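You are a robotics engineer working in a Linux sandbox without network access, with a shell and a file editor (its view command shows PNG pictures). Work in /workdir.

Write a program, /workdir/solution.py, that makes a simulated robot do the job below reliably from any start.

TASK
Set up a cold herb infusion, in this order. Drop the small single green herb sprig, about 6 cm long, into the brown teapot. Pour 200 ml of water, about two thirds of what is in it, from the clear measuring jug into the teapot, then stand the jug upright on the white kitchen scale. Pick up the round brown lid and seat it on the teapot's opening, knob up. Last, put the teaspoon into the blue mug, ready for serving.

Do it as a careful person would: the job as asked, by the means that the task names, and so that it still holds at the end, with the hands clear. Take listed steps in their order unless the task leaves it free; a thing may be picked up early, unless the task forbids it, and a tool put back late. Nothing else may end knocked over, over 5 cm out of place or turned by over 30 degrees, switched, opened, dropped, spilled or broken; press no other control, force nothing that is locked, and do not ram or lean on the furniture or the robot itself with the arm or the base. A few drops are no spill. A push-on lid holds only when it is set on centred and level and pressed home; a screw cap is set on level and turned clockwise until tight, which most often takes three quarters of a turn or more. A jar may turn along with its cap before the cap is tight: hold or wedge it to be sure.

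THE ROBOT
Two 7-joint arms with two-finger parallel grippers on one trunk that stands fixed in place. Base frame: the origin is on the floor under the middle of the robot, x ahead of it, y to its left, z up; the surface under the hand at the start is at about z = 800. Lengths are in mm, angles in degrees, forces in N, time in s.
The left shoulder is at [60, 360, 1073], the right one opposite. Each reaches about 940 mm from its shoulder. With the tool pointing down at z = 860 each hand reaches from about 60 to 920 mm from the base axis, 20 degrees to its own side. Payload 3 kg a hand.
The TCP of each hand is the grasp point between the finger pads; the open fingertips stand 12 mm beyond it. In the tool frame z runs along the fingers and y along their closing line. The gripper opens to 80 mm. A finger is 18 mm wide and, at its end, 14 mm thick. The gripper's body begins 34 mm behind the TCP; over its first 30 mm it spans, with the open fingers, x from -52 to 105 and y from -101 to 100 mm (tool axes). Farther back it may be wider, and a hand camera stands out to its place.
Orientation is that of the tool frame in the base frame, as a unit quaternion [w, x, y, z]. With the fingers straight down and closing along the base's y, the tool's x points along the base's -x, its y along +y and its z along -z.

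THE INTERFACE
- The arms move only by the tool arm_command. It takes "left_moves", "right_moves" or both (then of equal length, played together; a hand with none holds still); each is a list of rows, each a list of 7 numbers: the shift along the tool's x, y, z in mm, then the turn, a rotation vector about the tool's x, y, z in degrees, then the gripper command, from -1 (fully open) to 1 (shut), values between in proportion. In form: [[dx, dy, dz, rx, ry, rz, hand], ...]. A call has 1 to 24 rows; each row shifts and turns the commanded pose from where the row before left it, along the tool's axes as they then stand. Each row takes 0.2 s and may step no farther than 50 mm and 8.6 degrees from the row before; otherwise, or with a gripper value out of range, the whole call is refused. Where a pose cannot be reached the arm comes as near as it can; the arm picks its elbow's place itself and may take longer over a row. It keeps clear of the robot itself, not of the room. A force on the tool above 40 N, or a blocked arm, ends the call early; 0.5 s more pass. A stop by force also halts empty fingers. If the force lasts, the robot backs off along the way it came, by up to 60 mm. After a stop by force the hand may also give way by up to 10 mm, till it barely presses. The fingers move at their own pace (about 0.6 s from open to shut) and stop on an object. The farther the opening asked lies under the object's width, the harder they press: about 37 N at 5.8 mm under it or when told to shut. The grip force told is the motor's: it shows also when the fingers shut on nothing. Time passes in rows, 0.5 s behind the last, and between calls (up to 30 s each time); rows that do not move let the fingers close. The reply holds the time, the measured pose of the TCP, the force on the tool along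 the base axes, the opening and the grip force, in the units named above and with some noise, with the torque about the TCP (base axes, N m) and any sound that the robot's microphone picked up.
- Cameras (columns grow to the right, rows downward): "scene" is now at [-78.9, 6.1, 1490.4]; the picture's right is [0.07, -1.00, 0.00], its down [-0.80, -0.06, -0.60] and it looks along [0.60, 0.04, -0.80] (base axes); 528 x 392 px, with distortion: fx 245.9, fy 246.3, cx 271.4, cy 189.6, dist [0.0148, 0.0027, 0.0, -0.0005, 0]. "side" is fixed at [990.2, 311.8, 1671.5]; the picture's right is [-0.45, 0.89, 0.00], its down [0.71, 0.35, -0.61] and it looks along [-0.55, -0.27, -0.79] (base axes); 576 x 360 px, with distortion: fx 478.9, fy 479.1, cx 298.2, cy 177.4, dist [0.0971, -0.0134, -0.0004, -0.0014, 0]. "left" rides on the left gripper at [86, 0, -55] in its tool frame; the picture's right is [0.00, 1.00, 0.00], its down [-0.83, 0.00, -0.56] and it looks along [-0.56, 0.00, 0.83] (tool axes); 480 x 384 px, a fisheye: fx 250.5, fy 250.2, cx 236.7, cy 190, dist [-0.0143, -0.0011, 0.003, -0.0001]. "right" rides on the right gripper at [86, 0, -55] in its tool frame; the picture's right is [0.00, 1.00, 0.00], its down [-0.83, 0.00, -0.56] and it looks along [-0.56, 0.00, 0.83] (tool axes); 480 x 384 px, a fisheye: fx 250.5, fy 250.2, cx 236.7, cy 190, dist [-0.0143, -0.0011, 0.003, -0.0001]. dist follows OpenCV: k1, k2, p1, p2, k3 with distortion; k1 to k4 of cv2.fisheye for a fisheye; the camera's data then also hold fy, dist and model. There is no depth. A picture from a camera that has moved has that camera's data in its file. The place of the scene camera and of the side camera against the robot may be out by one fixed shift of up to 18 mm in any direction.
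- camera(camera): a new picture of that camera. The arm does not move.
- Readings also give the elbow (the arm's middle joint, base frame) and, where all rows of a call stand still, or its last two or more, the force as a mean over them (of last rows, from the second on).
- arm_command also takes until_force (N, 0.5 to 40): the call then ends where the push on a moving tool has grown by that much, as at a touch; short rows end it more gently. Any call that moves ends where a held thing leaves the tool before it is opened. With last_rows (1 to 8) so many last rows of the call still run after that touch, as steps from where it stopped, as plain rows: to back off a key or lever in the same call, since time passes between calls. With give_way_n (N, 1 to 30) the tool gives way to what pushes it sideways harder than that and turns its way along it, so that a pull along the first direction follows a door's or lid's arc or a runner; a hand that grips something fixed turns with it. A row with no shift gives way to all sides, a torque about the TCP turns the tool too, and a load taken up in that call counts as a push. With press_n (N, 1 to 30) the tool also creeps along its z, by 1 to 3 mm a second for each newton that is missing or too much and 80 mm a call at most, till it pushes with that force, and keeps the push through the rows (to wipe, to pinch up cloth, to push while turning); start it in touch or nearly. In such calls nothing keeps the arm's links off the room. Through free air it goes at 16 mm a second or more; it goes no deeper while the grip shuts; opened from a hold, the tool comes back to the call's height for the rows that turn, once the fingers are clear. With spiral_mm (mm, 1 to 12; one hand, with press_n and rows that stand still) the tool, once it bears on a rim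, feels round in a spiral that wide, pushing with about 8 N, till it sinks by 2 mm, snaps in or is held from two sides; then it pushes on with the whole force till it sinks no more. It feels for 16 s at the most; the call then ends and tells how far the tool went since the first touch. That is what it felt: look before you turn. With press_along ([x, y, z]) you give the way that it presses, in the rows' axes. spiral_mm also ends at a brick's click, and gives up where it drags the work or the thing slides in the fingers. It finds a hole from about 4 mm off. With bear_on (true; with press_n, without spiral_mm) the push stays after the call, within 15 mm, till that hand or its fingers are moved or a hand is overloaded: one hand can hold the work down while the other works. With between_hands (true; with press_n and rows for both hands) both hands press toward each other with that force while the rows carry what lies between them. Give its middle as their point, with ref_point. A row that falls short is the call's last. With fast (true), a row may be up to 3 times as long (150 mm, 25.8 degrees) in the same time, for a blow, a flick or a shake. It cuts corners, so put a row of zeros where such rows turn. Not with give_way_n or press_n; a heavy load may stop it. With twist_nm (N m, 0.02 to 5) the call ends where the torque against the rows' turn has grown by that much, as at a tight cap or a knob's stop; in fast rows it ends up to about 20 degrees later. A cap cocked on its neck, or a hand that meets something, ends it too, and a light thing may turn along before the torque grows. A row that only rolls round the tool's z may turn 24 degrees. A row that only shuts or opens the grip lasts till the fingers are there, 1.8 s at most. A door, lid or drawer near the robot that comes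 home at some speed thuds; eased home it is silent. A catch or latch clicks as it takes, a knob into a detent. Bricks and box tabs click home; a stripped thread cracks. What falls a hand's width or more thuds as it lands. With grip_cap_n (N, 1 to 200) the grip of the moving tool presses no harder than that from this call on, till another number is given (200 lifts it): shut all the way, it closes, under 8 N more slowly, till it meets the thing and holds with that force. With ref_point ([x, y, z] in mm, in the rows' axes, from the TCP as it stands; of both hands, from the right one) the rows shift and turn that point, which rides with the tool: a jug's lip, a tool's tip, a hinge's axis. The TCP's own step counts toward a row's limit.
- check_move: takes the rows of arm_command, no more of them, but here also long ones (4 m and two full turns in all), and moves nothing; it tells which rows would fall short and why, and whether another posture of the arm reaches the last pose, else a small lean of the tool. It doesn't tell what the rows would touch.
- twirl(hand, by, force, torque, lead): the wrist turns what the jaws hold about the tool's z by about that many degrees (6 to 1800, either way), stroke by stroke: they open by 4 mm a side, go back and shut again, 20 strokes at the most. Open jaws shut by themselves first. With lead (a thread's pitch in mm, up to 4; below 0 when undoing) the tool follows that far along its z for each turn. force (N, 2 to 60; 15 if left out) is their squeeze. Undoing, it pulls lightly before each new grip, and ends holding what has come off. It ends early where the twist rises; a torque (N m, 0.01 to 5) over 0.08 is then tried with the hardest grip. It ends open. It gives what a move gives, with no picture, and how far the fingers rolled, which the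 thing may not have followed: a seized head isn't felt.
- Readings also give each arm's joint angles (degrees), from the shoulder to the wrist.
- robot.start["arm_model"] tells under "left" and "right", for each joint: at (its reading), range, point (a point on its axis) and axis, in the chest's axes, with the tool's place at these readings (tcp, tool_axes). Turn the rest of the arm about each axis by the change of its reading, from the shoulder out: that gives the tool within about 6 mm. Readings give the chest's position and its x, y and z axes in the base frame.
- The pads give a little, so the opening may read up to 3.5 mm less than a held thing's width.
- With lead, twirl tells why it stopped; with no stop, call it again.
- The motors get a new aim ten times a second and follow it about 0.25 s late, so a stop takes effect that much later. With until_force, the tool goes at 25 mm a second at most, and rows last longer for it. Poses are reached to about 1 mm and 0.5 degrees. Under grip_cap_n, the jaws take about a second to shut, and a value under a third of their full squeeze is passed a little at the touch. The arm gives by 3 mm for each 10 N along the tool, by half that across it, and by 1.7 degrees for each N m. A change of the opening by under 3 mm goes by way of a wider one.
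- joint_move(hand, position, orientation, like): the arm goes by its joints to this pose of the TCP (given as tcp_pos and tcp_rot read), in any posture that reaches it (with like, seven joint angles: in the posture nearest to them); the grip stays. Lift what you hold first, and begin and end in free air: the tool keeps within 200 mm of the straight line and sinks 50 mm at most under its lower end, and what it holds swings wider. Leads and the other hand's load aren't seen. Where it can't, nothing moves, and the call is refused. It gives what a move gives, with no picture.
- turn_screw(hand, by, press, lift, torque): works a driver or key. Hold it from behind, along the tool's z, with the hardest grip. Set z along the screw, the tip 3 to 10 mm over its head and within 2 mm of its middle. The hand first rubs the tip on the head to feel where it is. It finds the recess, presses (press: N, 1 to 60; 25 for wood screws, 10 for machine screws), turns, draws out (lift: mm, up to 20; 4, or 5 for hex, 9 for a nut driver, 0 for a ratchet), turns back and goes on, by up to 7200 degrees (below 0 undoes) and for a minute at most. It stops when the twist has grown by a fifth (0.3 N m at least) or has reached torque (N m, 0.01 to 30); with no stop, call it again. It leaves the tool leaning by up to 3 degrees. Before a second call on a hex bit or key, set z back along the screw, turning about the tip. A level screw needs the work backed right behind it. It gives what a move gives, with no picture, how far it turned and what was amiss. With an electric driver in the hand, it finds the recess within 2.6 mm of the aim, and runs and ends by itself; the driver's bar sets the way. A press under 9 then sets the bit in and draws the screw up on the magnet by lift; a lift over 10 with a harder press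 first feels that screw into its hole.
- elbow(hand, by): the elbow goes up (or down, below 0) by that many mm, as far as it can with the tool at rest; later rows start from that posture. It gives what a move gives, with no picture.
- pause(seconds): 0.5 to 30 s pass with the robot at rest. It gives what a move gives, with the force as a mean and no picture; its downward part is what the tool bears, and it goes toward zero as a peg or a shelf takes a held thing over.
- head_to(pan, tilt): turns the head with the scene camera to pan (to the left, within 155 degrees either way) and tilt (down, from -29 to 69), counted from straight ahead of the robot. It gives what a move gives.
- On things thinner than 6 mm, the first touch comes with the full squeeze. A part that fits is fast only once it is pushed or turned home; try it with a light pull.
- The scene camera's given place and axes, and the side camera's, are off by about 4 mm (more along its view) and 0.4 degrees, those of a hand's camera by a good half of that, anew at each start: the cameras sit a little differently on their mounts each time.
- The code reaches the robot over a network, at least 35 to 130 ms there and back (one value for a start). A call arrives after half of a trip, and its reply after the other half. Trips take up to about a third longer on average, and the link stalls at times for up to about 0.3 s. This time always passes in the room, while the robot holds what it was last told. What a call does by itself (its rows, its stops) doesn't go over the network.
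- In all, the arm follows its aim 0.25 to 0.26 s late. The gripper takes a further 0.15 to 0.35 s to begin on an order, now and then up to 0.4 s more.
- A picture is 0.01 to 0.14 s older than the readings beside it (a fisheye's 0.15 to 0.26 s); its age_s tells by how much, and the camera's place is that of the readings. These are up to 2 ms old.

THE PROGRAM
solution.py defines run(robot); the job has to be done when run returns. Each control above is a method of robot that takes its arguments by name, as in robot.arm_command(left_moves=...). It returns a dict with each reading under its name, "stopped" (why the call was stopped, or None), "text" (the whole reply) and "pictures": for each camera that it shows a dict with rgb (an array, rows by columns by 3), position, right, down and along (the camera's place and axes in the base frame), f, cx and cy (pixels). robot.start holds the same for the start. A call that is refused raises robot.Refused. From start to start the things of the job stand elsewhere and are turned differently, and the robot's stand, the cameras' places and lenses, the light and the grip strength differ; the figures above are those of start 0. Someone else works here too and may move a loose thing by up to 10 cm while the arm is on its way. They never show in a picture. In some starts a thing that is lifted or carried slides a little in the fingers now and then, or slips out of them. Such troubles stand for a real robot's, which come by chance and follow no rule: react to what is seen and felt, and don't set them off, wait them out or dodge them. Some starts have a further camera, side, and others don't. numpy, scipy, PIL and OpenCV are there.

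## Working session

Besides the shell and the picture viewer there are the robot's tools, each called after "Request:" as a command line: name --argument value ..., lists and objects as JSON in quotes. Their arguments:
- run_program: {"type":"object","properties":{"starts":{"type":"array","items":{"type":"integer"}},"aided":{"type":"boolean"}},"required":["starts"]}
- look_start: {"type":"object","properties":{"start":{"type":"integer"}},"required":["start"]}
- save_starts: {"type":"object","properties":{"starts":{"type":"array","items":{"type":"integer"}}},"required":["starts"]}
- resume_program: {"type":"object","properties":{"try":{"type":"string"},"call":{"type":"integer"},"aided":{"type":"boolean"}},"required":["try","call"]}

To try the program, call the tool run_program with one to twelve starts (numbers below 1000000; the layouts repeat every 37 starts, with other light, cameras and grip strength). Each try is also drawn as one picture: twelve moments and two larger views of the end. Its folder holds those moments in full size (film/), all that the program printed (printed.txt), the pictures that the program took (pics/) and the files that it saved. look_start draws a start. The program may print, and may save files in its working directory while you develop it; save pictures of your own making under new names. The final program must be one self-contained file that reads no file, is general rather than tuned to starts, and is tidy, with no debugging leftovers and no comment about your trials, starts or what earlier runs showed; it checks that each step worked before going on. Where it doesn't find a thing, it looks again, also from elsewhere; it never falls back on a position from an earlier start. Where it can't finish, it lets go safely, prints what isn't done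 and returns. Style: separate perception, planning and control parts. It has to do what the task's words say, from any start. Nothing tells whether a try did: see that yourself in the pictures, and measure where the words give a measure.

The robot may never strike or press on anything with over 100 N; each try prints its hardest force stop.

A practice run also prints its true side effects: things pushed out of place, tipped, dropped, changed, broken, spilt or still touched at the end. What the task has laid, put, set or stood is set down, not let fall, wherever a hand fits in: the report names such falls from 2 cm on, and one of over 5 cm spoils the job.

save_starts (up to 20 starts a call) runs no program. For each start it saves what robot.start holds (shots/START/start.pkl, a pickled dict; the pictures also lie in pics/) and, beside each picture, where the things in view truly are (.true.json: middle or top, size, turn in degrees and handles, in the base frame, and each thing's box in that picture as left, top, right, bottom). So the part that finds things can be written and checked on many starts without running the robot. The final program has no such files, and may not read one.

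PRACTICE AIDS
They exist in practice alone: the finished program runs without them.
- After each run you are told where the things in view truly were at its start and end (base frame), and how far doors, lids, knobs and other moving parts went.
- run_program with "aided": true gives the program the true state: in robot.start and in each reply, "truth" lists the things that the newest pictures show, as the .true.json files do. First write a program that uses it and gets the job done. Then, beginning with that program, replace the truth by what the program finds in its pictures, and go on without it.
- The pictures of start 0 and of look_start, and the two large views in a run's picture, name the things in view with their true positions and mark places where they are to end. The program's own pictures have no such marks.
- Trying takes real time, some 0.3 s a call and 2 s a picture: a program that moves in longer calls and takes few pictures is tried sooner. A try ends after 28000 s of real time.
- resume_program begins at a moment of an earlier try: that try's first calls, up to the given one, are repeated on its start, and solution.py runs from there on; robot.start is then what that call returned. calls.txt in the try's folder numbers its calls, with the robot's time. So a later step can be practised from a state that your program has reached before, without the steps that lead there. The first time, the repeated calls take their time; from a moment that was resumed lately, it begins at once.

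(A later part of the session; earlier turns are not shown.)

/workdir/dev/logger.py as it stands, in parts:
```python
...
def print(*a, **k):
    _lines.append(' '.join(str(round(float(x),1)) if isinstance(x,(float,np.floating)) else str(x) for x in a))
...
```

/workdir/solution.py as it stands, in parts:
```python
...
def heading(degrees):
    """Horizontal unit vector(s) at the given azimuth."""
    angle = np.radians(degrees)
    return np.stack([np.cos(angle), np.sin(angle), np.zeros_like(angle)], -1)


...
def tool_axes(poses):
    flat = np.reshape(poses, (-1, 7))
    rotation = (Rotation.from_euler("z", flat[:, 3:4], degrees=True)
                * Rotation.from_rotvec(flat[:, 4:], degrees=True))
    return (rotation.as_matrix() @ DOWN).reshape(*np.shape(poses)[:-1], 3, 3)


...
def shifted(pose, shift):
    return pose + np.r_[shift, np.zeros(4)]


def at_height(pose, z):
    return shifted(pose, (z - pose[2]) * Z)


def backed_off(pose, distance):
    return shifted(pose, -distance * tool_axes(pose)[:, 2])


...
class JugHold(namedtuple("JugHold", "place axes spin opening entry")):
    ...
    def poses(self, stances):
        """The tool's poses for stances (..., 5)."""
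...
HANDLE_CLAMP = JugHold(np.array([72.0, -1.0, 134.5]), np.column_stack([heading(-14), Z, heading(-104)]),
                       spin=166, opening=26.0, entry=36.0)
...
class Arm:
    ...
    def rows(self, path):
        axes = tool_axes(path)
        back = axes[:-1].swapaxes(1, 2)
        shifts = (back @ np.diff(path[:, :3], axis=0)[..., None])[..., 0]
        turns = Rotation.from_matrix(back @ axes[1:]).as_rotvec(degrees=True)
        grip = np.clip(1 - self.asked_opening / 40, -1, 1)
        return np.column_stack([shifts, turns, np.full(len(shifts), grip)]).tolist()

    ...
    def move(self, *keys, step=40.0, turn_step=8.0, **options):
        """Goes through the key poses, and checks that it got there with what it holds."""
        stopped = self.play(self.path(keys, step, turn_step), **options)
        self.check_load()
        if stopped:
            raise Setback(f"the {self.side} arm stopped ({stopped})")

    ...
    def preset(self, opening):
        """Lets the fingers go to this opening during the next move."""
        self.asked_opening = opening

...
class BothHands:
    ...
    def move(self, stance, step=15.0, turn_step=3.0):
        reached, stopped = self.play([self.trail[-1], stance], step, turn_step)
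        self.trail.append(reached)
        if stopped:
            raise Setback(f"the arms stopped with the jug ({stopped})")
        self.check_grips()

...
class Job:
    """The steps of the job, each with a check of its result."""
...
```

Request:
run_program --starts '[14,16,22,29,101,103,107,108]' --aided true

```text
start 14: the program ran to its end; ended at 1355 s after 714 calls; force stops 0; side effects: none; picture: runs/035_start14/film.png
truly, at the start (base frame, mm): marjoram sprig middle [387.0, 104.0, 806.0], turned -89.0 degrees; teapot middle [646.0, 0.0, 859.0], turned 0.0 degrees; measuring jug middle [624.0, 157.0, 872.0], turned 180.0 degrees; kitchen scale pan top [528.0, 400.0, 818.0], turned -90.0 degrees; teapot lid middle [420.0, -57.0, 820.0], turned 64.0 degrees; teaspoon middle [565.0, -144.0, 807.0], turned -139.0 degrees; mug middle [530.0, -309.0, 847.0], turned 5.0 degrees; lemon sign middle [794.0, 260.0, 928.0], turned -84.0 degrees; rose sign middle [833.0, 172.0, 929.0], turned -90.0 degrees; rose jar clasp middle [754.0, 162.0, 910.0], turned to 9.0 degrees (shut 184.0, open 9.0); bottle cap middle [753.0, 349.0, 913.0], turned 162.0 degrees; bottle cap middle [708.0, 405.0, 913.0], turned 3.0 degrees; bottle cap middle [747.0, 391.0, 894.0], turned 108.0 degrees; dropper cap middle [795.0, 348.0, 875.0], turned 160.0 degrees; dropper cap middle [705.0, 447.0, 875.0], turned -117.0 degrees; lemon jar middle [791.0, 265.0, 876.0], turned -90.0 degrees
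truly, at the end (base frame, mm): marjoram sprig middle [659.0, -27.0, 835.0], turned -128.0 degrees; teapot middle [646.0, 0.0, 859.0], turned 0.0 degrees; measuring jug middle [522.0, 386.0, 890.0], turned -133.0 degrees; kitchen scale pan top [528.0, 400.0, 818.0], turned -90.0 degrees; teapot lid middle [650.0, -2.0, 929.0], turned 72.0 degrees; teaspoon middle [498.0, -304.0, 868.0], turned -31.0 degrees; mug middle [530.0, -309.0, 847.0], turned 5.0 degrees; bottle cap middle [708.0, 405.0, 913.0], turned 3.0 degrees; dropper cap middle [705.0, 447.0, 875.0], turned -117.0 degrees; kitchen scale middle [510.0, 400.0, 809.0], turned -90.0 degrees; flour scoop middle [560.0, -455.0, 821.0], turned 174.0 degrees; dropper cap middle [733.0, 472.0, 875.0], turned -134.0 degrees; kitchen scale tare button middle [424.0, 345.0, 819.0], slid to -0.0 (shut 0.0, open 2.0); dropper cap middle [745.0, 430.0, 875.0], turned 73.0 degrees; bottle cap middle [753.0, 349.0, 913.0], turned 162.0 degrees; bottle cap middle [747.0, 391.0, 894.0], turned 108.0 degrees
truly, parts that move: rose jar clasp turns from 184 (shut) to 9 (open) degrees: 9 at the start, 9 to 9 on the way, 9 at the end; kitchen scale tare button slides from 0 (shut) to 2 (open) mm: -0 at the start, -0 to -0 on the way, -0 at the end; chamomile jar clasp turns from 184 (shut) to 9 (open) degrees: 9 at the start, 9 to 9 on the way, 9 at the end; rose jar lid turns from 0 (shut) to 221 (open) degrees: 221 at the start, 221 to 221 on the way, 221 at the end; bottle drawer slides from 0 (shut) to 310 (open) mm: 0 at the start, 0 to 0 on the way, 0 at the end; packing drawer slides from 0 (shut) to 310 (open) mm: 0 at the start, 0 to 0 on the way, 0 at the end
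Setback: the sprig is no longer in the hand. | Setback: the right arm stopped (it falls short of its pose). | Setback: the right arm stopped (it falls short of its pose). | Setback: the right arm stopped (it falls short of its pose). | Setback: the right arm stopped (it falls short of its pose). | Setback: the right arm stopped (it falls short of its pose). | The scale shows 253 g: about 207 ml have left the jug. | Setback: the lid is 77 mm from where it was. | All four steps are done.

start 16: the program ran to its end; ended at 913 s after 477 calls; force stops 0; side effects: none; picture: runs/035_start16/film.png
truly, at the start (base frame, mm): marjoram sprig middle [450.0, 34.0, 806.0], turned 92.0 degrees; teapot middle [646.0, -50.0, 859.0], turned 0.0 degrees; measuring jug middle [581.0, 131.0, 872.0], turned 80.0 degrees; kitchen scale pan top [528.0, 350.0, 818.0], turned -90.0 degrees; teapot lid middle [439.0, -69.0, 820.0], turned -170.0 degrees; teaspoon middle [562.0, -230.0, 807.0], turned -179.0 degrees; mug middle [465.0, -339.0, 847.0], turned 21.0 degrees; ramekin middle [760.0, -300.0, 823.0], turned -90.0 degrees; flour scoop middle [560.0, -505.0, 821.0], turned 174.0 degrees; bottle cap middle [900.0, -370.0, 906.0], turned -90.0 degrees; lemon sign middle [794.0, 210.0, 928.0], turned -84.0 degrees; rose jar clasp middle [754.0, 112.0, 910.0], turned to 9.0 degrees (shut 184.0, open 9.0); dip dish middle [770.0, -430.0, 815.0], turned -90.0 degrees
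truly, at the end (base frame, mm): marjoram sprig middle [647.0, -24.0, 831.0], turned 101.0 degrees; teapot middle [646.0, -50.0, 859.0], turned 0.0 degrees; measuring jug middle [522.0, 339.0, 890.0], turned -134.0 degrees; kitchen scale pan top [528.0, 350.0, 818.0], turned -90.0 degrees; teapot lid middle [649.0, -50.0, 929.0], turned -169.0 degrees; teaspoon middle [440.0, -339.0, 866.0], turned -45.0 degrees; mug middle [465.0, -339.0, 847.0], turned 21.0 degrees; bottle cap middle [707.0, 355.0, 913.0], turned 3.0 degrees; dropper cap middle [705.0, 397.0, 875.0], turned -117.0 degrees; dropper cap middle [733.0, 423.0, 875.0], turned -134.0 degrees; kitchen scale middle [510.0, 350.0, 809.0], turned -90.0 degrees; dropper cap middle [745.0, 380.0, 875.0], turned 73.0 degrees; flour scoop middle [560.0, -505.0, 821.0], turned 174.0 degrees; bottle cap middle [747.0, 341.0, 894.0], turned 108.0 degrees; kitchen scale tare button middle [424.0, 295.0, 819.0], slid to -0.0 (shut 0.0, open 2.0); bottle cap middle [753.0, 299.0, 913.0], turned 162.0 degrees
truly, parts that move: rose jar clasp turns from 184 (shut) to 9 (open) degrees: 9 at the start, 9 to 9 on the way, 9 at the end; kitchen scale tare button slides from 0 (shut) to 2 (open) mm: -0 at the start, -0 to -0 on the way, -0 at the end; chamomile jar clasp turns from 184 (shut) to 9 (open) degrees: 9 at the start, 9 to 9 on the way, 9 at the end; lavender jar clasp turns from 184 (shut) to 9 (open) degrees: 9 at the start, 9 to 9 on the way, 9 at the end; bottle drawer slides from 0 (shut) to 310 (open) mm: 0 at the start, 0 to 0 on the way, 0 at the end; rose jar lid turns from 0 (shut) to 221 (open) degrees: 221 at the start, 221 to 221 on the way, 221 at the end; packing drawer slides from 0 (shut) to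 310 (open) mm: 0 at the start, 0 to 0 on the way, 0 at the end
Setback: the right arm stopped (it falls short of its pose). | Setback: the right arm stopped (it falls short of its pose). | Setback: the right arm stopped (it falls short of its pose). | The scale shows 268 g: about 192 ml have left the jug. | All four steps are done.

start 22: the program ran to its end; ended at 1037 s after 574 calls; force stops 0; side effects: none; picture: runs/035_start22/film.png
truly, at the start (base frame, mm): marjoram sprig middle [403.0, 232.0, 806.0], turned 35.0 degrees; teapot middle [646.0, 0.0, 859.0], turned 0.0 degrees; measuring jug middle [611.0, 183.0, 872.0], turned -22.0 degrees; kitchen scale pan top [528.0, 400.0, 818.0], turned -90.0 degrees; teapot lid middle [435.0, -17.0, 820.0], turned 145.0 degrees; teaspoon middle [426.0, -162.0, 807.0], turned -75.0 degrees; mug middle [554.0, -306.0, 847.0], turned -121.0 degrees; bottle cap middle [708.0, 405.0, 913.0], turned 3.0 degrees; lemon sign middle [794.0, 260.0, 928.0], turned -84.0 degrees; ramekin middle [760.0, -250.0, 823.0], turned -90.0 degrees; bottle cap middle [753.0, 349.0, 913.0], turned 162.0 degrees; bottle cap middle [900.0, -320.0, 906.0], turned -90.0 degrees; dropper cap middle [705.0, 447.0, 875.0], turned -117.0 degrees; bottle cap middle [747.0, 391.0, 894.0], turned 108.0 degrees; calendula jar middle [856.0, 25.0, 903.0], turned -90.0 degrees; dropper cap middle [745.0, 430.0, 875.0], turned 73.0 degrees
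truly, at the end (base frame, mm): marjoram sprig middle [645.0, -5.0, 814.0], turned 41.0 degrees; teapot middle [646.0, 0.0, 859.0], turned 0.0 degrees; measuring jug middle [556.0, 222.0, 872.0], turned 172.0 degrees; kitchen scale pan top [528.0, 400.0, 818.0], turned -90.0 degrees; teapot lid middle [435.0, -17.0, 820.0], turned 145.0 degrees; teaspoon middle [426.0, -162.0, 807.0], turned -75.0 degrees; mug middle [554.0, -306.0, 847.0], turned -121.0 degrees; bottle cap middle [708.0, 405.0, 913.0], turned 3.0 degrees; dropper cap middle [705.0, 447.0, 875.0], turned -117.0 degrees; kitchen scale middle [510.0, 400.0, 809.0], turned -90.0 degrees; flour scoop middle [560.0, -455.0, 821.0], turned 174.0 degrees; dropper cap middle [733.0, 472.0, 875.0], turned -134.0 degrees; kitchen scale tare button middle [424.0, 345.0, 819.0], slid to -0.0 (shut 0.0, open 2.0); bottle cap middle [753.0, 349.0, 913.0], turned 162.0 degrees; dropper cap middle [745.0, 430.0, 875.0], turned 73.0 degrees; bottle cap middle [747.0, 391.0, 894.0], turned 108.0 degrees
truly, parts that move: kitchen scale tare button slides from 0 (shut) to 2 (open) mm: -0 at the start, -0 to -0 on the way, -0 at the end; rose jar clasp turns from 184 (shut) to 9 (open) degrees: 9 at the start, 9 to 9 on the way, 9 at the end; chamomile jar clasp turns from 184 (shut) to 9 (open) degrees: 9 at the start, 9 to 9 on the way, 9 at the end; rose jar lid turns from 0 (shut) to 221 (open) degrees: 221 at the start, 221 to 221 on the way, 221 at the end; bottle drawer slides from 0 (shut) to 310 (open) mm: 0 at the start, 0 to 0 on the way, 0 at the end
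Setback: the right arm stopped (it falls short of its pose). | Setback: the right arm stopped (it falls short of its pose). | Setback: the right arm stopped (it falls short of its pose). | Setback: the right arm stopped (it falls short of its pose). | Setback: the right arm stopped (it falls short of its pose). | Setback: the right arm stopped (it falls short of its pose). | Setback: the right arm stopped (it falls short of its pose). | Setback: the right arm stopped (it falls short of its pose). | Stopping: 8 attempts did not do it. Not done: 200 ml of water into the teapot and the jug onto the scale; the lid onto the teapot; the teaspoon into the mug.

start 29: the program ran to its end; ended at 1067 s after 574 calls; force stops 0; side effects: none; picture: runs/035_start29/film.png
truly, at the start (base frame, mm): marjoram sprig middle [355.0, 164.0, 806.0], turned -136.0 degrees; teapot middle [596.0, 50.0, 859.0], turned 0.0 degrees; measuring jug middle [587.0, 258.0, 872.0], turned 17.0 degrees; kitchen scale pan top [478.0, 450.0, 818.0], turned -90.0 degrees; teapot lid middle [384.0, 36.0, 820.0], turned -149.0 degrees; teaspoon middle [466.0, -163.0, 807.0], turned 46.0 degrees; mug middle [575.0, -293.0, 847.0], turned -12.0 degrees; lemon sign middle [744.0, 310.0, 928.0], turned -84.0 degrees; rose jar clasp middle [704.0, 212.0, 910.0], turned to 9.0 degrees (shut 184.0, open 9.0); rose sign middle [783.0, 223.0, 929.0], turned -90.0 degrees; bottle cap middle [703.0, 399.0, 913.0], turned 162.0 degrees; bottle cap middle [657.0, 455.0, 913.0], turned 3.0 degrees; bottle cap middle [697.0, 441.0, 894.0], turned 108.0 degrees; ramekin middle [710.0, -200.0, 823.0], turned -90.0 degrees; dropper cap middle [655.0, 497.0, 875.0], turned -117.0 degrees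; dropper cap middle [745.0, 398.0, 875.0], turned 160.0 degrees
truly, at the end (base frame, mm): marjoram sprig middle [600.0, 51.0, 814.0], turned -135.0 degrees; teapot middle [596.0, 50.0, 859.0], turned 0.0 degrees; measuring jug middle [485.0, 268.0, 872.0], turned -176.0 degrees; kitchen scale pan top [478.0, 450.0, 818.0], turned -90.0 degrees; teapot lid middle [384.0, 36.0, 820.0], turned -149.0 degrees; teaspoon middle [466.0, -163.0, 807.0], turned 46.0 degrees; mug middle [575.0, -293.0, 847.0], turned -12.0 degrees; bottle cap middle [657.0, 455.0, 913.0], turned 3.0 degrees; dropper cap middle [655.0, 497.0, 875.0], turned -117.0 degrees; bottle cap middle [703.0, 399.0, 913.0], turned 162.0 degrees; bottle cap middle [697.0, 441.0, 894.0], turned 108.0 degrees; lemon sign middle [744.0, 310.0, 928.0], turned -84.0 degrees; dropper cap middle [695.0, 480.0, 875.0], turned 73.0 degrees; dropper cap middle [683.0, 523.0, 875.0], turned -134.0 degrees; flour scoop middle [510.0, -405.0, 821.0], turned 174.0 degrees; oil bottle middle [657.0, 455.0, 863.0], turned 3.0 degrees
truly, parts that move: rose jar clasp turns from 184 (shut) to 9 (open) degrees: 9 at the start, 9 to 9 on the way, 9 at the end; kitchen scale tare button slides from 0 (shut) to 2 (open) mm: -0 at the start, -0 to -0 on the way, -0 at the end; chamomile jar clasp turns from 184 (shut) to 9 (open) degrees: 9 at the start, 9 to 9 on the way, 9 at the end; rose jar lid turns from 0 (shut) to 221 (open) degrees: 221 at the start, 221 to 221 on the way, 221 at the end; wire lever turns from 34 (shut) to 0 (open) degrees: 0 at the start, 0 to 0 on the way, 0 at the end; bottle stopper turns from 0 (shut) to 115 (open) degrees: 0 at the start, 0 to 0 on the way, 0 at the end; bottle drawer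 slides from 0 (shut) to 310 (open) mm: 0 at the start, 0 to 0 on the way, 0 at the end
Setback: the right arm stopped (it falls short of its pose). | Setback: the right arm stopped (it falls short of its pose). | Setback: the right arm stopped (it falls short of its pose). | Setback: the right arm stopped (it falls short of its pose). | Setback: the right arm stopped (it falls short of its pose). | Setback: the right arm stopped (it falls short of its pose). | Setback: the right arm stopped (it falls short of its pose). | Setback: the right arm stopped (it falls short of its pose). | Stopping: 8 attempts did not do it. Not done: 200 ml of water into the teapot and the jug onto the scale; the lid onto the teapot; the teaspoon into the mug.

start 101: the program ran to its end; ended at 1248 s after 661 calls; force stops 0; side effects: none; picture: runs/035_start101/film.png
truly, at the start (base frame, mm): marjoram sprig middle [436.0, 292.0, 806.0], turned 104.0 degrees; teapot middle [696.0, 50.0, 859.0], turned 0.0 degrees; measuring jug middle [682.0, 217.0, 872.0], turned -9.0 degrees; kitchen scale pan top [578.0, 450.0, 818.0], turned -90.0 degrees; teapot lid middle [491.0, 138.0, 820.0], turned -90.0 degrees; teaspoon middle [642.0, -141.0, 807.0], turned 91.0 degrees; mug middle [520.0, -227.0, 847.0], turned 2.0 degrees; kitchen scale tare button middle [474.0, 395.0, 819.0], slid to -0.0 (shut 0.0, open 2.0); bottle cap middle [758.0, 455.0, 913.0], turned 3.0 degrees; lemon sign middle [844.0, 310.0, 928.0], turned -84.0 degrees; bottle cap middle [803.0, 399.0, 913.0], turned 162.0 degrees; kitchen scale middle [560.0, 450.0, 809.0], turned -90.0 degrees; dropper cap middle [755.0, 497.0, 875.0], turned -117.0 degrees; ramekin middle [810.0, -200.0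, 823.0], turned -90.0 degrees; rose jar clasp middle [804.0, 212.0, 910.0], turned to 9.0 degrees (shut 184.0, open 9.0)
truly, at the end (base frame, mm): marjoram sprig middle [703.0, 45.0, 814.0], turned 100.0 degrees; teapot middle [696.0, 50.0, 859.0], turned 0.0 degrees; measuring jug middle [554.0, 266.0, 872.0], turned -174.0 degrees; kitchen scale pan top [578.0, 450.0, 818.0], turned -90.0 degrees; teapot lid middle [491.0, 138.0, 820.0], turned -90.0 degrees; teaspoon middle [642.0, -141.0, 807.0], turned 91.0 degrees; mug middle [520.0, -227.0, 847.0], turned 2.0 degrees; kitchen scale tare button middle [474.0, 395.0, 819.0], slid to -0.0 (shut 0.0, open 2.0); kitchen scale middle [560.0, 450.0, 809.0], turned -90.0 degrees; bottle cap middle [758.0, 455.0, 913.0], turned 3.0 degrees; flour scoop middle [610.0, -405.0, 821.0], turned 174.0 degrees; dropper cap middle [755.0, 497.0, 875.0], turned -117.0 degrees; bottle cap middle [803.0, 399.0, 913.0], turned 162.0 degrees; bottle cap middle [797.0, 441.0, 894.0], turned 108.0 degrees; dropper cap middle [783.0, 522.0, 875.0], turned -134.0 degrees; dropper cap middle [795.0, 480.0, 875.0], turned 73.0 degrees
truly, parts that move: kitchen scale tare button slides from 0 (shut) to 2 (open) mm: -0 at the start, -0 to -0 on the way, -0 at the end; rose jar clasp turns from 184 (shut) to 9 (open) degrees: 9 at the start, 9 to 9 on the way, 9 at the end; chamomile jar clasp turns from 184 (shut) to 9 (open) degrees: 9 at the start, 9 to 9 on the way, 9 at the end; rose jar lid turns from 0 (shut) to 221 (open) degrees: 221 at the start, 221 to 221 on the way, 221 at the end; bottle drawer slides from 0 (shut) to 310 (open) mm: 0 at the start, 0 to 0 on the way, 0 at the end
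Setback: the right arm stopped (it falls short of its pose). | Setback: the right arm stopped (it falls short of its pose). | Setback: the left arm stopped (stopped in row 12 (left hand): the force on the tool changed by as much as was asked; the commanded pose now lies on the row's line, as far along as the tool got). | Setback: the right arm stopped (it falls short of its pose). | Setback: the right arm stopped (it falls short of its pose). | Setback: the right arm stopped (it falls short of its pose). | Setback: the right arm stopped (it falls short of its pose). | Setback: the right arm stopped (it falls short of its pose). | Stopping: 8 attempts did not do it. Not done: 200 ml of water into the teapot and the jug onto the scale; the lid onto the teapot; the teaspoon into the mug.

start 103: the program ran to its end; ended at 974 s after 556 calls; force stops 0; side effects: none; picture: runs/035_start103/film.png
truly, at the start (base frame, mm): marjoram sprig middle [355.0, 164.0, 806.0], turned -136.0 degrees; teapot middle [596.0, 50.0, 859.0], turned 0.0 degrees; measuring jug middle [587.0, 258.0, 872.0], turned 17.0 degrees; kitchen scale pan top [478.0, 450.0, 818.0], turned -90.0 degrees; teapot lid middle [384.0, 36.0, 820.0], turned -149.0 degrees; teaspoon middle [466.0, -163.0, 807.0], turned 46.0 degrees; mug middle [574.0, -293.0, 847.0], turned -12.0 degrees; bottle cap middle [658.0, 455.0, 913.0], turned 3.0 degrees; lemon sign middle [744.0, 310.0, 928.0], turned -84.0 degrees; bottle cap middle [703.0, 399.0, 913.0], turned 162.0 degrees; dropper cap middle [655.0, 497.0, 875.0], turned -117.0 degrees; bottle cap middle [697.0, 441.0, 894.0], turned 108.0 degrees; rose jar clasp middle [704.0, 212.0, 910.0], turned to 9.0 degrees (shut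 184.0, open 9.0); dropper cap middle [695.0, 480.0, 875.0], turned 73.0 degrees; dropper cap middle [745.0, 398.0, 875.0], turned 160.0 degrees; oil bottle middle [658.0, 455.0, 863.0], turned 3.0 degrees
truly, at the end (base frame, mm): marjoram sprig middle [604.0, 52.0, 814.0], turned -138.0 degrees; teapot middle [596.0, 50.0, 859.0], turned 0.0 degrees; measuring jug middle [471.0, 261.0, 872.0], turned 179.0 degrees; kitchen scale pan top [478.0, 450.0, 818.0], turned -90.0 degrees; teapot lid middle [384.0, 36.0, 820.0], turned -149.0 degrees; teaspoon middle [466.0, -163.0, 807.0], turned 46.0 degrees; mug middle [574.0, -293.0, 847.0], turned -12.0 degrees; bottle cap middle [658.0, 455.0, 913.0], turned 3.0 degrees; dropper cap middle [655.0, 497.0, 875.0], turned -117.0 degrees; bottle cap middle [703.0, 399.0, 913.0], turned 162.0 degrees; bottle cap middle [697.0, 441.0, 894.0], turned 108.0 degrees; dropper cap middle [695.0, 480.0, 875.0], turned 73.0 degrees; lemon sign middle [744.0, 310.0, 928.0], turned -84.0 degrees; dropper cap middle [683.0, 522.0, 875.0], turned -134.0 degrees; flour scoop middle [510.0, -405.0, 821.0], turned 174.0 degrees; oil bottle middle [658.0, 455.0, 863.0], turned 3.0 degrees
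truly, parts that move: rose jar clasp turns from 184 (shut) to 9 (open) degrees: 9 at the start, 9 to 9 on the way, 9 at the end; kitchen scale tare button slides from 0 (shut) to 2 (open) mm: -0 at the start, -0 to -0 on the way, -0 at the end; chamomile jar clasp turns from 184 (shut) to 9 (open) degrees: 9 at the start, 9 to 9 on the way, 9 at the end; rose jar lid turns from 0 (shut) to 221 (open) degrees: 221 at the start, 221 to 221 on the way, 221 at the end; wire lever turns from 34 (shut) to 0 (open) degrees: 0 at the start, 0 to 0 on the way, 0 at the end; bottle stopper turns from 0 (shut) to 115 (open) degrees: 0 at the start, 0 to 0 on the way, 0 at the end; bottle drawer slides from 0 (shut) to 310 (open) mm: 0 at the start, 0 to 0 on the way, 0 at the end
Setback: the right arm stopped (it falls short of its pose). | Setback: the right arm stopped (it falls short of its pose). | Setback: the right arm stopped (it falls short of its pose). | Setback: the right arm stopped (it falls short of its pose). | Setback: the right arm stopped (it falls short of its pose). | Setback: the right arm stopped (it falls short of its pose). | Setback: the right arm stopped (it falls short of its pose). | Setback: the right arm stopped (it falls short of its pose). | Stopping: 8 attempts did not do it. Not done: 200 ml of water into the teapot and the jug onto the scale; the lid onto the teapot; the teaspoon into the mug.

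start 107: the program ran to its end; ended at 1033 s after 573 calls; force stops 0; side effects: none; picture: runs/035_start107/film.png
truly, at the start (base frame, mm): marjoram sprig middle [341.0, 218.0, 806.0], turned 91.0 degrees; teapot middle [596.0, 0.0, 859.0], turned 0.0 degrees; measuring jug middle [557.0, 184.0, 872.0], turned -87.0 degrees; kitchen scale pan top [478.0, 400.0, 818.0], turned -90.0 degrees; teapot lid middle [407.0, 16.0, 820.0], turned 83.0 degrees; teaspoon middle [377.0, -186.0, 807.0], turned -6.0 degrees; mug middle [489.0, -297.0, 847.0], turned 10.0 degrees; lemon sign middle [744.0, 260.0, 928.0], turned -84.0 degrees; bottle cap middle [703.0, 349.0, 913.0], turned 162.0 degrees; bottle cap middle [658.0, 405.0, 913.0], turned 3.0 degrees; rose sign middle [783.0, 172.0, 929.0], turned -90.0 degrees; bottle cap middle [697.0, 391.0, 894.0], turned 108.0 degrees; dropper cap middle [745.0, 348.0, 875.0], turned 160.0 degrees; rose jar clasp middle [704.0, 162.0, 910.0], turned to 9.0 degrees (shut 184.0, open 9.0); bottle cap middle [772.0, 381.0, 913.0], turned 175.0 degrees; dropper cap middle [695.0, 430.0, 875.0], turned 73.0 degrees
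truly, at the end (base frame, mm): marjoram sprig middle [598.0, 0.0, 814.0], turned -38.0 degrees; teapot middle [596.0, 0.0, 859.0], turned 0.0 degrees; measuring jug middle [507.0, 214.0, 872.0], turned 176.0 degrees; kitchen scale pan top [478.0, 400.0, 818.0], turned -90.0 degrees; teapot lid middle [407.0, 16.0, 820.0], turned 83.0 degrees; teaspoon middle [377.0, -186.0, 807.0], turned -6.0 degrees; mug middle [489.0, -297.0, 847.0], turned 10.0 degrees; bottle cap middle [658.0, 405.0, 913.0], turned 3.0 degrees; dropper cap middle [655.0, 447.0, 875.0], turned -117.0 degrees; dropper cap middle [683.0, 472.0, 875.0], turned -134.0 degrees; bottle cap middle [703.0, 349.0, 913.0], turned 162.0 degrees; dropper cap middle [695.0, 430.0, 875.0], turned 73.0 degrees; bottle cap middle [697.0, 391.0, 894.0], turned 108.0 degrees; oil bottle middle [732.0, 447.0, 904.0], turned -161.0 degrees; oil bottle middle [658.0, 405.0, 863.0], turned 3.0 degrees; flour scoop middle [510.0, -455.0, 821.0], turned 174.0 degrees
truly, parts that move: rose jar clasp turns from 184 (shut) to 9 (open) degrees: 9 at the start, 9 to 9 on the way, 9 at the end; kitchen scale tare button slides from 0 (shut) to 2 (open) mm: -0 at the start, -0 to -0 on the way, -0 at the end; chamomile jar clasp turns from 184 (shut) to 9 (open) degrees: 9 at the start, 9 to 9 on the way, 9 at the end; rose jar lid turns from 0 (shut) to 221 (open) degrees: 221 at the start, 221 to 221 on the way, 221 at the end; bottle stopper turns from 0 (shut) to 115 (open) degrees: 0 at the start, 0 to 0 on the way, 0 at the end; wire lever turns from 34 (shut) to 0 (open) degrees: 0 at the start, 0 to 0 on the way, 0 at the end; bottle drawer slides from 0 (shut) to 310 (open) mm: 0 at the start, 0 to 0 on the way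, 0 at the end
Setback: the right arm stopped (it falls short of its pose). | Setback: the right arm stopped (it falls short of its pose). | Setback: the right arm stopped (it falls short of its pose). | Setback: the right arm stopped (it falls short of its pose). | Setback: the right arm stopped (it falls short of its pose). | Setback: the right arm stopped (it falls short of its pose). | Setback: the right arm stopped (it falls short of its pose). | Setback: the right arm stopped (it falls short of its pose). | Stopping: 8 attempts did not do it. Not done: 200 ml of water into the teapot and the jug onto the scale; the lid onto the teapot; the teaspoon into the mug.

start 108: the program ran to its end; ended at 1096 s after 605 calls; force stops 0; side effects: none; picture: runs/035_start108/film.png
truly, at the start (base frame, mm): marjoram sprig middle [472.0, 259.0, 806.0], turned 155.0 degrees; teapot middle [696.0, 0.0, 859.0], turned 0.0 degrees; measuring jug middle [665.0, 193.0, 872.0], turned 38.0 degrees; kitchen scale pan top [578.0, 400.0, 818.0], turned -90.0 degrees; teapot lid middle [456.0, 167.0, 820.0], turned -85.0 degrees; teaspoon middle [475.0, -283.0, 807.0], turned 40.0 degrees; mug middle [680.0, -308.0, 847.0], turned -24.0 degrees; ramekin middle [810.0, -250.0, 823.0], turned -90.0 degrees; lemon sign middle [844.0, 260.0, 928.0], turned -84.0 degrees; flour scoop middle [610.0, -455.0, 821.0], turned 174.0 degrees; bottle cap middle [758.0, 405.0, 913.0], turned 3.0 degrees; bottle cap middle [950.0, -320.0, 906.0], turned -90.0 degrees; kitchen scale tare button middle [474.0, 345.0, 819.0], slid to -0.0 (shut 0.0, open 2.0); bottle cap middle [803.0, 349.0, 913.0], turned 162.0 degrees; dip dish middle [820.0, -380.0, 815.0],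 turned -90.0 degrees; rose jar clasp middle [804.0, 162.0, 910.0], turned to 9.0 degrees (shut 184.0, open 9.0)
truly, at the end (base frame, mm): marjoram sprig middle [709.0, -1.0, 814.0], turned 147.0 degrees; teapot middle [696.0, 0.0, 859.0], turned 0.0 degrees; measuring jug middle [614.0, 192.0, 872.0], turned 168.0 degrees; kitchen scale pan top [578.0, 400.0, 818.0], turned -90.0 degrees; teapot lid middle [456.0, 167.0, 820.0], turned -85.0 degrees; teaspoon middle [475.0, -283.0, 807.0], turned 40.0 degrees; mug middle [680.0, -308.0, 847.0], turned -24.0 degrees; kitchen scale tare button middle [474.0, 345.0, 819.0], slid to -0.0 (shut 0.0, open 2.0); kitchen scale middle [560.0, 400.0, 809.0], turned -90.0 degrees; bottle cap middle [758.0, 405.0, 913.0], turned 3.0 degrees; flour scoop middle [610.0, -455.0, 821.0], turned 174.0 degrees; dropper cap middle [755.0, 447.0, 875.0], turned -117.0 degrees; dropper cap middle [783.0, 472.0, 875.0], turned -134.0 degrees; dropper cap middle [795.0, 430.0, 875.0], turned 73.0 degrees; bottle cap middle [803.0, 349.0, 913.0], turned 162.0 degrees; bottle cap middle [797.0, 391.0, 894.0], turned 108.0 degrees
truly, parts that move: kitchen scale tare button slides from 0 (shut) to 2 (open) mm: -0 at the start, -0 to -0 on the way, -0 at the end; rose jar clasp turns from 184 (shut) to 9 (open) degrees: 9 at the start, 9 to 9 on the way, 9 at the end; chamomile jar clasp turns from 184 (shut) to 9 (open) degrees: 9 at the start, 9 to 9 on the way, 9 at the end; rose jar lid turns from 0 (shut) to 221 (open) degrees: 221 at the start, 221 to 221 on the way, 221 at the end; bottle drawer slides from 0 (shut) to 310 (open) mm: 0 at the start, 0 to 0 on the way, 0 at the end
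Setback: the sprig is 69 mm from where it was. | Setback: the right arm stopped (it falls short of its pose). | Setback: the right arm stopped (it falls short of its pose). | Setback: the right arm stopped (it falls short of its pose). | Setback: the right arm stopped (it falls short of its pose). | Setback: the right arm stopped (it falls short of its pose). | Setback: the right arm stopped (it falls short of its pose). | Setback: the right arm stopped (it falls short of its pose). | Setback: the right arm stopped (it falls short of its pose). | Stopping: 8 attempts did not do it. Not done: 200 ml of water into the teapot and the jug onto the scale; the lid onto the teapot; the teaspoon into the mug.
```

```bash
cd /workdir/dev; cat > fs.py <<'E'
import pickle,sys,numpy as np,re
for run in sys.argv[1:]:
    T=pickle.load(open(f'/workdir/runs/{run}/trace.pkl','rb'))
    print(run); k=0
    for i in range(2,len(T)):
        if T[i][2]=='falls_short' and T[i-1][2]=='falls_short' and T[i-2][2]=='falls_short':
            n,m,c,r,t=T[i]; k+=1
            if k<=3: print(' ',n,'R',np.round(r['right_tcp_pos']).astype(int),np.round(r['right_tcp_rot'],2),np.round(r['right_joint angles']).astype(int),'el',np.round(r['right_elbow']).astype(int),'L',np.round(r['left_tcp_pos']).astype(int),'el',np.round(r['left_elbow']).astype(int), [k for k in T[i-3][3] if k not in r])
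E
python3 fs.py 035_start{14,16,22,29,101,107,108}; grep -n "" ../runs/035_start22/out.txt | sed -n 1,40p; cat x3.py
```

```text
035_start14
  123 R [ 494  112 1092] [0.09 0.11 0.73 0.67] [ 26   4  15 128 134  47 -58] el [ 144 -294 1386] L [571 235 914] el [ 190  329 1371] ['right hand out of reach, approached as far as the arm can', "right joints allow a turn about the tool's z of"]
  202 R [ 495  136 1092] [0.09 0.11 0.73 0.67] [ 26   7  18 124 135  44 -58] el [ 154 -286 1380] L [575 267 914] el [ 190  334 1370] ['right hand out of reach, approached as far as the arm can', "right joints allow a turn about the tool's z of"]
  262 R [ 492  136 1093] [0.1  0.12 0.73 0.67] [ 28   6  17 125 138  42 -60] el [ 151 -284 1375] L [574 266 914] el [ 192  334 1371] ['right hand out of reach, approached as far as the arm can', "right joints allow a turn about the tool's z of"]
035_start16
  57 R [ 430 -640 1160] [-0.14  0.    0.99 -0.  ] [-15 -10 -17 114 -11  89 -30] el [  79 -391 1398] L [ 699  -62 1103] el [ 319  193 1187] ['left hand out of reach, approached as far as the arm can', "left joints allow a turn about the tool's z of"]
  128 R [ 470   96 1093] [0.09 0.1  0.73 0.67] [ 25   0  16 134 133  49 -57] el [ 120 -308 1389] L [546 221 914] el [ 169  314 1375] ['right hand out of reach, approached as far as the arm can', "right joints allow a turn about the tool's z of"]
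  188 R [ 468  100 1092] [0.09 0.11 0.73 0.67] [ 25   0  17 134 135  48 -59] el [ 119 -304 1388] L [545 222 914] el [ 173  323 1380] ['right hand out of reach, approached as far as the arm can', "right joints allow a turn about the tool's z of"]
035_start22
  125 R [ 491  147 1091] [0.09 0.1  0.73 0.67] [ 29   8  16 124 136  44 -59] el [ 154 -282 1378] L [568 272 914] el [ 186  341 1375] ['right hand out of reach, approached as far as the arm can', "right joints allow a turn about the tool's z of"]
  185 R [ 487  141 1094] [0.09 0.11 0.73 0.67] [ 30   6  15 125 136  43 -58] el [ 147 -286 1376] L [568 273 914] el [ 181  335 1377] ['right hand out of reach, approached as far as the arm can', "right joints allow a turn about the tool's z of"]
  245 R [ 486  142 1092] [0.1  0.12 0.73 0.66] [ 30   6  16 125 138  42 -60] el [ 148 -284 1378] L [567 275 914] el [ 187  338 1373] ['right hand out of reach, approached as far as the arm can', "right joints allow a turn about the tool's z of"]
035_start29
  126 R [ 421  202 1090] [0.04 0.05 0.72 0.69] [ 38   9  14 124 135  48 -60] el [ 147 -266 1371] L [481 319 914] el [ 116  384 1396] ['right hand out of reach, approached as far as the arm can', "right joints allow a turn about the tool's z of"]
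  186 R [ 418  192 1094] [0.04 0.05 0.73 0.68] [ 41   7  11 125 136  46 -59] el [ 138 -270 1379] L [483 317 915] el [ 115  374 1395] ['right hand out of reach, approached as far as the arm can', "right joints allow a turn about the tool's z of"]
  246 R [ 419  194 1090] [0.05 0.06 0.72 0.68] [ 40   7  12 125 138  46 -61] el [ 143 -272 1377] L [480 318 914] el [ 115  374 1394] ['right hand out of reach, approached as far as the arm can', "right joints allow a turn about the tool's z of"]
035_start101
  58 R [ 688   99 1070] [-0.    0.79 -0.61  0.  ] [ 31  61  19  24 -17  96 -66] el [ 314 -173 1158] L [ 500  421 1160] el [  84  367 1400] ['right hand out of reach, approached as far as the arm can', "right joints allow a turn about the tool's z of"]
  128 R [ 470  213 1091] [-0.02 -0.02  0.72  0.69] [ 31  17  16 113 115  55 -49] el [ 192 -253 1351] L [515 346 915] el [ 136  359 1392] ['right hand out of reach, approached as far as the arm can', "right joints allow a turn about the tool's z of"]
  206 R [ 542  135 1093] [0.09 0.1  0.73 0.67] [ 29  12  11 118 129  46 -55] el [ 178 -275 1365] L [624 262 914] el [ 226  335 1354] ['right hand out of reach, approached as far as the arm can', "right joints allow a turn about the tool's z of"]
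035_start107
  125 R [ 420  172 1091] [0.05 0.06 0.72 0.68] [ 33   5  17 129 135  48 -60] el [ 135 -279 1386] L [483 296 913] el [ 117  361 1394] ['right hand out of reach, approached as far as the arm can', "right joints allow a turn about the tool's z of"]
  185 R [ 419  174 1089] [0.06 0.07 0.72 0.68] [ 33   5  17 128 139  47 -62] el [ 134 -278 1379] L [484 297 913] el [ 122  368 1396] ['right hand out of reach, approached as far as the arm can', "right joints allow a turn about the tool's z of"]
  245 R [ 418  174 1090] [0.06 0.07 0.73 0.68] [ 33   4  18 129 140  46 -62] el [ 131 -284 1382] L [483 296 914] el [ 116  371 1397] ['right hand out of reach, approached as far as the arm can', "right joints allow a turn about the tool's z of"]
035_start108
  50 R [ 500 -421 1160] [-0.14  0.    0.99  0.  ] [ -4 -10  -3 115  -2  92  -6] el [  85 -367 1401] L [ 721  -45 1082] el [ 323  202 1182] ['left hand out of reach, approached as far as the arm can', "left joints allow a turn about the tool's z of"]
  175 R [ 545  115 1093] [0.09 0.1  0.73 0.67] [ 25  10  13 120 126  47 -54] el [ 173 -286 1369] L [626 240 915] el [ 225  325 1354] ['right hand out of reach, approached as far as the arm can', "right joints allow a turn about the tool's z of"]
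  235 R [ 542  120 1094] [0.09 0.11 0.72 0.67] [ 24  11  15 120 129  46 -55] el [ 176 -282 1367] L [626 242 914] el [ 231  341 1352] ['right hand out of reach, approached as far as the arm can', "right joints allow a turn about the tool's z of"]
1:# best_grasp right [402. 235. 814.  37.   0.   0.   0.] m1.84 c45
2:# best_grasp right [402. 235. 814.   7.   0.   0.   0.] m1.67 c29
3:# best_grasp right [402. 235. 814.  37.   0.   0.   0.] m1.84 c45
4:# best_grasp right [402. 235. 814.   7.   0.   0.   0.] m1.67 c29
5:# best_grasp right [404. 233. 814.  37.   0.   0.   0.] m1.85 c45
6:# best_grasp right [404. 233. 814.   7.   0.   0.   0.] m1.66 c29
7:# touch pick False 0.0
8:# touch pick False 0.0
9:# grasp sprig 26.4 32.6
10:# plan_pours []
11:# plan_pours [([577, 217, -182], -128, 19, 25)]
12:# best_route az-80 spin10 lift12 [[595, 190, -22], [577, 217, -182], [577, 217, -182]]
13:# grasp jug 2.9 33.0
14:# touch let_go_of_jug True 7.4
15:# plan_pours [([575, 218, -183], -144, 17, 25)]
16:# grasp jug 2.8 33.1
17:Setback: the right arm stopped (it falls short of its pose).
18:# touch set_down False 0.0
19:# plan_pours [([574, 218, -184], -128, 16, 25)]
20:# grasp jug 2.6 33.1
21:Setback: the right arm stopped (it falls short of its pose).
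22:# touch set_down False 0.0
23:# plan_pours [([573, 219, -185], -144, 14, 25)]
24:# grasp jug 3.1 32.6
25:Setback: the right arm stopped (it falls short of its pose).
26:# touch set_down True -0.8
27:# plan_pours [([573, 220, -186], -144, 12, 24)]
28:# grasp jug 3.0 33.6
29:Setback: the right arm stopped (it falls short of its pose).
30:# touch set_down False 0.0
31:# plan_pours [([573, 220, -188], -128, 9, 25)]
32:# plan_pours [([577, 216, -182], -128, 19, 25)]
33:# best_route az-80 spin10 lift12 [[573, 220, -188], [577, 216, -182], [577, 216, -182]]
34:# grasp jug 2.9 32.8
35:# touch let_go_of_jug True 7.1
36:# plan_pours [([576, 217, -183], -128, 17, 25)]
37:# grasp jug 3.0 32.9
38:Setback: the right arm stopped (it falls short of its pose).
39:# touch set_down False 0.0
40:# plan_pours [([576, 218, -185], -144, 15, 25)]
exec(open('src/a_geometry.py').read()); exec(open('src/c_planning.py').read())
def box(x,y,z,s=3): return grid_points(*[np.linspace(a,b,int(abs(b-a)/s)+2) for a,b in(x,y,z)])
def hand(op):
    P=[box((-21,21),(-101,101),(-34,-50)),box((-27,27),(-103,103),(-50,-85),5),box((-32,32),(-104,104),(-85,-110),6),box((-52,-29),(-18,18),(-46,-82)),box((75,110),(-18,18),(-50,-82))]
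    for s in(1,-1):
        for out,z in((14,(12,0)),(17,(0,-8)),(22,(-8,-16)),(27,(-16,-34))): P.append(box((-9,9),(s*op/2,s*(op/2+out)),z,2))
    return np.vstack(P)
from scipy.spatial import cKDTree
for az in(-75,-80,-85):
  L=wall_pinch(az,az+90); R=HANDLE_CLAMP
  for ol,orr in((4,26),(34,26),(4,10)):
    a=hand(ol)@L.axes.T+L.place; b=hand(orr)@R.axes.T+R.place
    d,i=cKDTree(a).query(b); k=d.argmin(); print(az,ol,orr,round(d[k],1),a[i[k]].round(),b[k].round())
print(np.linalg.det(R.axes),R.poses(np.array([[0,0,0,-175,0],[0,0,0,-130,74.]])).round(),POUR_PINCH.poses(np.array([[0,0,0,-175,0],[0,0,0,-130,74.]])).round())
b=hand(10)@R.axes.T+R.place; m=(b[:,2]<147); print('jug',(np.hypot(*b[m,:2].T)-np.interp(b[m,2],(0,145),(48,58.5))).min())
```

```bash
cd /workdir/dev; cat resume_build.py; python3 - <<'E'
import pickle,numpy as np
for run,a,b in (('035_start22',117,127),('034_start12',44,54)):
    T=pickle.load(open(f'/workdir/runs/{run}/trace.pkl','rb'))
    for n,m,c,r,t in T:
        if a<=n<=b: print(n,m[:5],c,'%.1f'%r['time'],'R',np.round(r['right_tcp_pos']).astype(int),np.round(r['right_tcp_rot'],2),'L',np.round(r['left_tcp_pos']).astype(int),{k:v for k,v in r.items() if 'reach' in k or 'short' in k})
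E
```

```text
import sys,pickle
st=pickle.load(open('/workdir/shots/%d/start.pkl'%int(sys.argv[1]),'rb'))
src=''.join(open('src/'+f).read() for f in('a_geometry.py','b_perception.py','c_planning.py','d_control.py'))
log=open('logger.py').read().replace("s.start = robot.start;","s.start = {**_EXTRA, **robot.start};")
extra={k:st[k] for k in('arm_model','chest position','chest axes')}
open('../solution.py','w').write(src+'\n_EXTRA=%r\n'%extra+'\n'.join(sys.argv[2:])+'\n'+log)
117 arm_c play 218.2 R [ 431 -640 1161] [-0.14  0.    0.99 -0.  ] L [567 277 968] {}
118 pause wait 219.3 R [ 431 -640 1161] [-0.14  0.    0.99 -0.  ] L [567 277 968] {}
120 arm_c play 223.1 R [ 431 -640 1161] [-0.14  0.    0.99 -0.  ] L [568 272 914] {}
121 arm_c play 224.7 R [ 431 -640 1161] [-0.14  0.    0.99 -0.  ] L [568 272 914] {}
122 arm_c play 229.4 R [ 490  147 1091] [0.09 0.1  0.73 0.67] L [568 272 914] {'right hand out of reach, approached as far as the arm can': 'row 21 (row 21: the arm would meet the other arm; short by 39.0 mm and 5.0 degrees)'}
123 pause falls_short 230.5 R [ 491  147 1091] [0.09 0.1  0.73 0.67] L [568 272 914] {}
124 pause falls_short 231.6 R [ 491  147 1091] [0.09 0.1  0.73 0.67] L [568 272 914] {}
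125 pause falls_short 232.7 R [ 491  147 1091] [0.09 0.1  0.73 0.67] L [568 272 914] {}
126 arm_c play 235.0 R [ 481  111 1094] [0.09 0.1  0.73 0.67] L [568 272 914] {}
127 arm_c play 235.8 R [ 481  112 1115] [0.09 0.1  0.73 0.67] L [568 272 914] {}
44 arm_c play 77.2 R [ 431 -640 1161] [-0.14 -0.    0.99 -0.  ] L [517 264 970] {}
45 pause wait 78.3 R [ 431 -640 1161] [-0.14 -0.    0.99 -0.  ] L [518 265 970] {}
47 arm_c play 82.3 R [ 431 -640 1161] [-0.14 -0.    0.99 -0.  ] L [518 263 913] {}
48 arm_c play 83.9 R [ 431 -640 1161] [-0.14 -0.    0.99 -0.  ] L [518 263 914] {}
49 arm_c play 89.3 R [470 159 987] [ 0.   -0.    0.71  0.71] L [518 262 914] {}
50 arm_c play 92.2 R [470 159 934] [-0.    0.    0.71  0.71] L [518 263 914] {}
51 arm_c play 93.0 R [471 158 934] [ 0.   -0.    0.71  0.71] L [518 263 914] {}
52 arm_c play 97.4 R [470 194 934] [ 0.   -0.    0.71  0.71] L [518 263 914] {}
53 arm_c play 99.0 R [470 194 934] [-0.    0.    0.71  0.71] L [517 263 914] {}
54 arm_c play 102.2 R [ 467  194 1087] [-0.01  0.    0.71  0.7 ] L [ 514  264 1068] {}
```

```bash
cd /workdir/dev; cat > exp_cm.py <<'E'
def cm(robot, arm, keys, step=40):
    path = np.vstack([arm.anchor, keys])
    r = robot.check_move(**{arm.side + '_moves': arm.rows(path)})
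    k = [v for key, v in r.items() if 'fall short' in key and key != 'text']
    return k[0] if k else 'ok'
def run(robot):
    job = Job(robot); L, R = job.arms
    R.preset(26); L.preset(0)
    st = np.array([575, 218, 800, -183, 0.]); g = HANDLE_CLAMP.poses(st)
    R.move(at_height(backed_off(g, 200), 1130))
    print(robot.check_move(right_moves=R.rows(np.array([R.anchor, at_height(backed_off(g, 36), 1090), backed_off(g, 36)])))['text'])
    for d in (36, 50, 65, 80, 100):
        b = backed_off(g, d)
        keys = [at_height(b, z) for z in np.arange(1130, 940, -20)] + [backed_off(g, e) for e in np.linspace(d, 0, 5)] + [backed_off(g, -e) for e in (5, 10, 15, 20, 25, 30, 40)]
        print('d', d, cm(robot, R, keys))
    b = backed_off(g, 100)
    for nm, v in (('+z', Z), ('toaxis', -heading(-183 - 14)), ('in', tool_axes(g)[:, 2])):
        print(nm, cm(robot, R, [at_height(b, 1130), b, backed_off(g, 50), g] + [shifted(g, e * v) for e in np.arange(4, 81, 4)]))
TAIL = 3500
E
python3 resume_build.py 22 "$(cat exp_cm.py)"; python3 -m py_compile ../solution.py
```

```text
(no output)
```

Request:
resume_program --try "035_start22" --call 121

```text
start 22: the program ran to its end; ended at 229 s after 10 calls; force stops 0; side effects: measuring jug is still touched; picture: runs/036_start22/film.png
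truly, at the start (base frame, mm): marjoram sprig middle [403.0, 232.0, 806.0], turned 35.0 degrees; teapot middle [646.0, 0.0, 859.0], turned 0.0 degrees; measuring jug middle [611.0, 183.0, 872.0], turned -22.0 degrees; kitchen scale pan top [528.0, 400.0, 818.0], turned -90.0 degrees; teapot lid middle [435.0, -17.0, 820.0], turned 145.0 degrees; teaspoon middle [426.0, -162.0, 807.0], turned -75.0 degrees; mug middle [554.0, -306.0, 847.0], turned -121.0 degrees; bottle cap middle [708.0, 405.0, 913.0], turned 3.0 degrees; lemon sign middle [794.0, 260.0, 928.0], turned -84.0 degrees; ramekin middle [760.0, -250.0, 823.0], turned -90.0 degrees; bottle cap middle [753.0, 349.0, 913.0], turned 162.0 degrees; bottle cap middle [900.0, -320.0, 906.0], turned -90.0 degrees; dropper cap middle [705.0, 447.0, 875.0], turned -117.0 degrees; bottle cap middle [747.0, 391.0, 894.0], turned 108.0 degrees; calendula jar middle [856.0, 25.0, 903.0], turned -90.0 degrees; dropper cap middle [745.0, 430.0, 875.0], turned 73.0 degrees
truly, at the end (base frame, mm): marjoram sprig middle [644.0, -5.0, 814.0], turned 41.0 degrees; teapot middle [646.0, 0.0, 859.0], turned 0.0 degrees; measuring jug middle [560.0, 219.0, 873.0], turned 176.0 degrees; kitchen scale pan top [528.0, 400.0, 818.0], turned -90.0 degrees; teapot lid middle [435.0, -17.0, 820.0], turned 145.0 degrees; teaspoon middle [426.0, -162.0, 807.0], turned -75.0 degrees; mug middle [554.0, -306.0, 847.0], turned -121.0 degrees; kitchen scale middle [510.0, 400.0, 809.0], turned -90.0 degrees; kitchen scale tare button middle [424.0, 345.0, 819.0], slid to -0.0 (shut 0.0, open 2.0); bottle cap middle [708.0, 405.0, 913.0], turned 3.0 degrees; bottle cap middle [753.0, 349.0, 913.0], turned 162.0 degrees; oil bottle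 middle [708.0, 405.0, 863.0], turned 3.0 degrees; oil bottle middle [753.0, 349.0, 863.0], turned 162.0 degrees; bottle cap middle [747.0, 391.0, 894.0], turned 108.0 degrees; rose jar clasp middle [754.0, 162.0, 910.0], turned to 9.0 degrees (shut 184.0, open 9.0); dropper cap middle [705.0, 447.0, 875.0], turned -117.0 degrees
truly, parts that move: kitchen scale tare button slides from 0 (shut) to 2 (open) mm: -0 at the start, -0 to -0 on the way, -0 at the end; rose jar clasp turns from 184 (shut) to 9 (open) degrees: 9 at the start, 9 to 9 on the way, 9 at the end; chamomile jar clasp turns from 184 (shut) to 9 (open) degrees: 9 at the start, 9 to 9 on the way, 9 at the end; rose jar lid turns from 0 (shut) to 221 (open) degrees: 221 at the start, 221 to 221 on the way, 221 at the end; bottle drawer slides from 0 (shut) to 310 (open) mm: 0 at the start, 0 to 0 on the way, 0 at the end
right hand would fall short: row 1, 2 (row 1: the arm would meet the other arm; short by 44.0 mm and 0.0 degrees; another posture of the arm reaches the last pose) | d 36 row 1, 2, 3, 4, 5, 6, 7, 8, 9, 10, 11, 12, 13, 14, 15, 16, 17, 18, 19, 20, 21, 22 (row 1: the arm would meet the other arm; short by 42.0 mm and 0.0 degrees; another posture of the arm reaches the last pose) | d 50 row 1, 2, 3, 4, 5, 6, 7, 8, 9, 10, 11, 12, 13, 14, 15, 16, 17, 18, 19, 20, 21, 22 (row 1: the arm would meet the other arm; short by 29.0 mm and 0.0 degrees; another posture of the arm reaches the last pose) | d 65 row 1, 2, 3, 4, 5, 6, 7, 8, 9, 10, 11, 12, 13, 14, 15, 16, 17, 18, 19, 20, 21, 22 (row 1: the arm would meet the other arm; short by 13.0 mm and 0.0 degrees; another posture of the arm reaches the last pose) | d 80 ok | d 100 ok | +z row 16, 17, 18, 19, 20, 21, 22, 23, 24 (row 16: the arm would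 meet the other arm; short by 6.0 mm and 0.0 degrees; no clear posture reaches the last pose from here; it does with the tool turned by [20.0, -6.0, 21.0] degrees about the base axes) | toaxis ok | in ok
```

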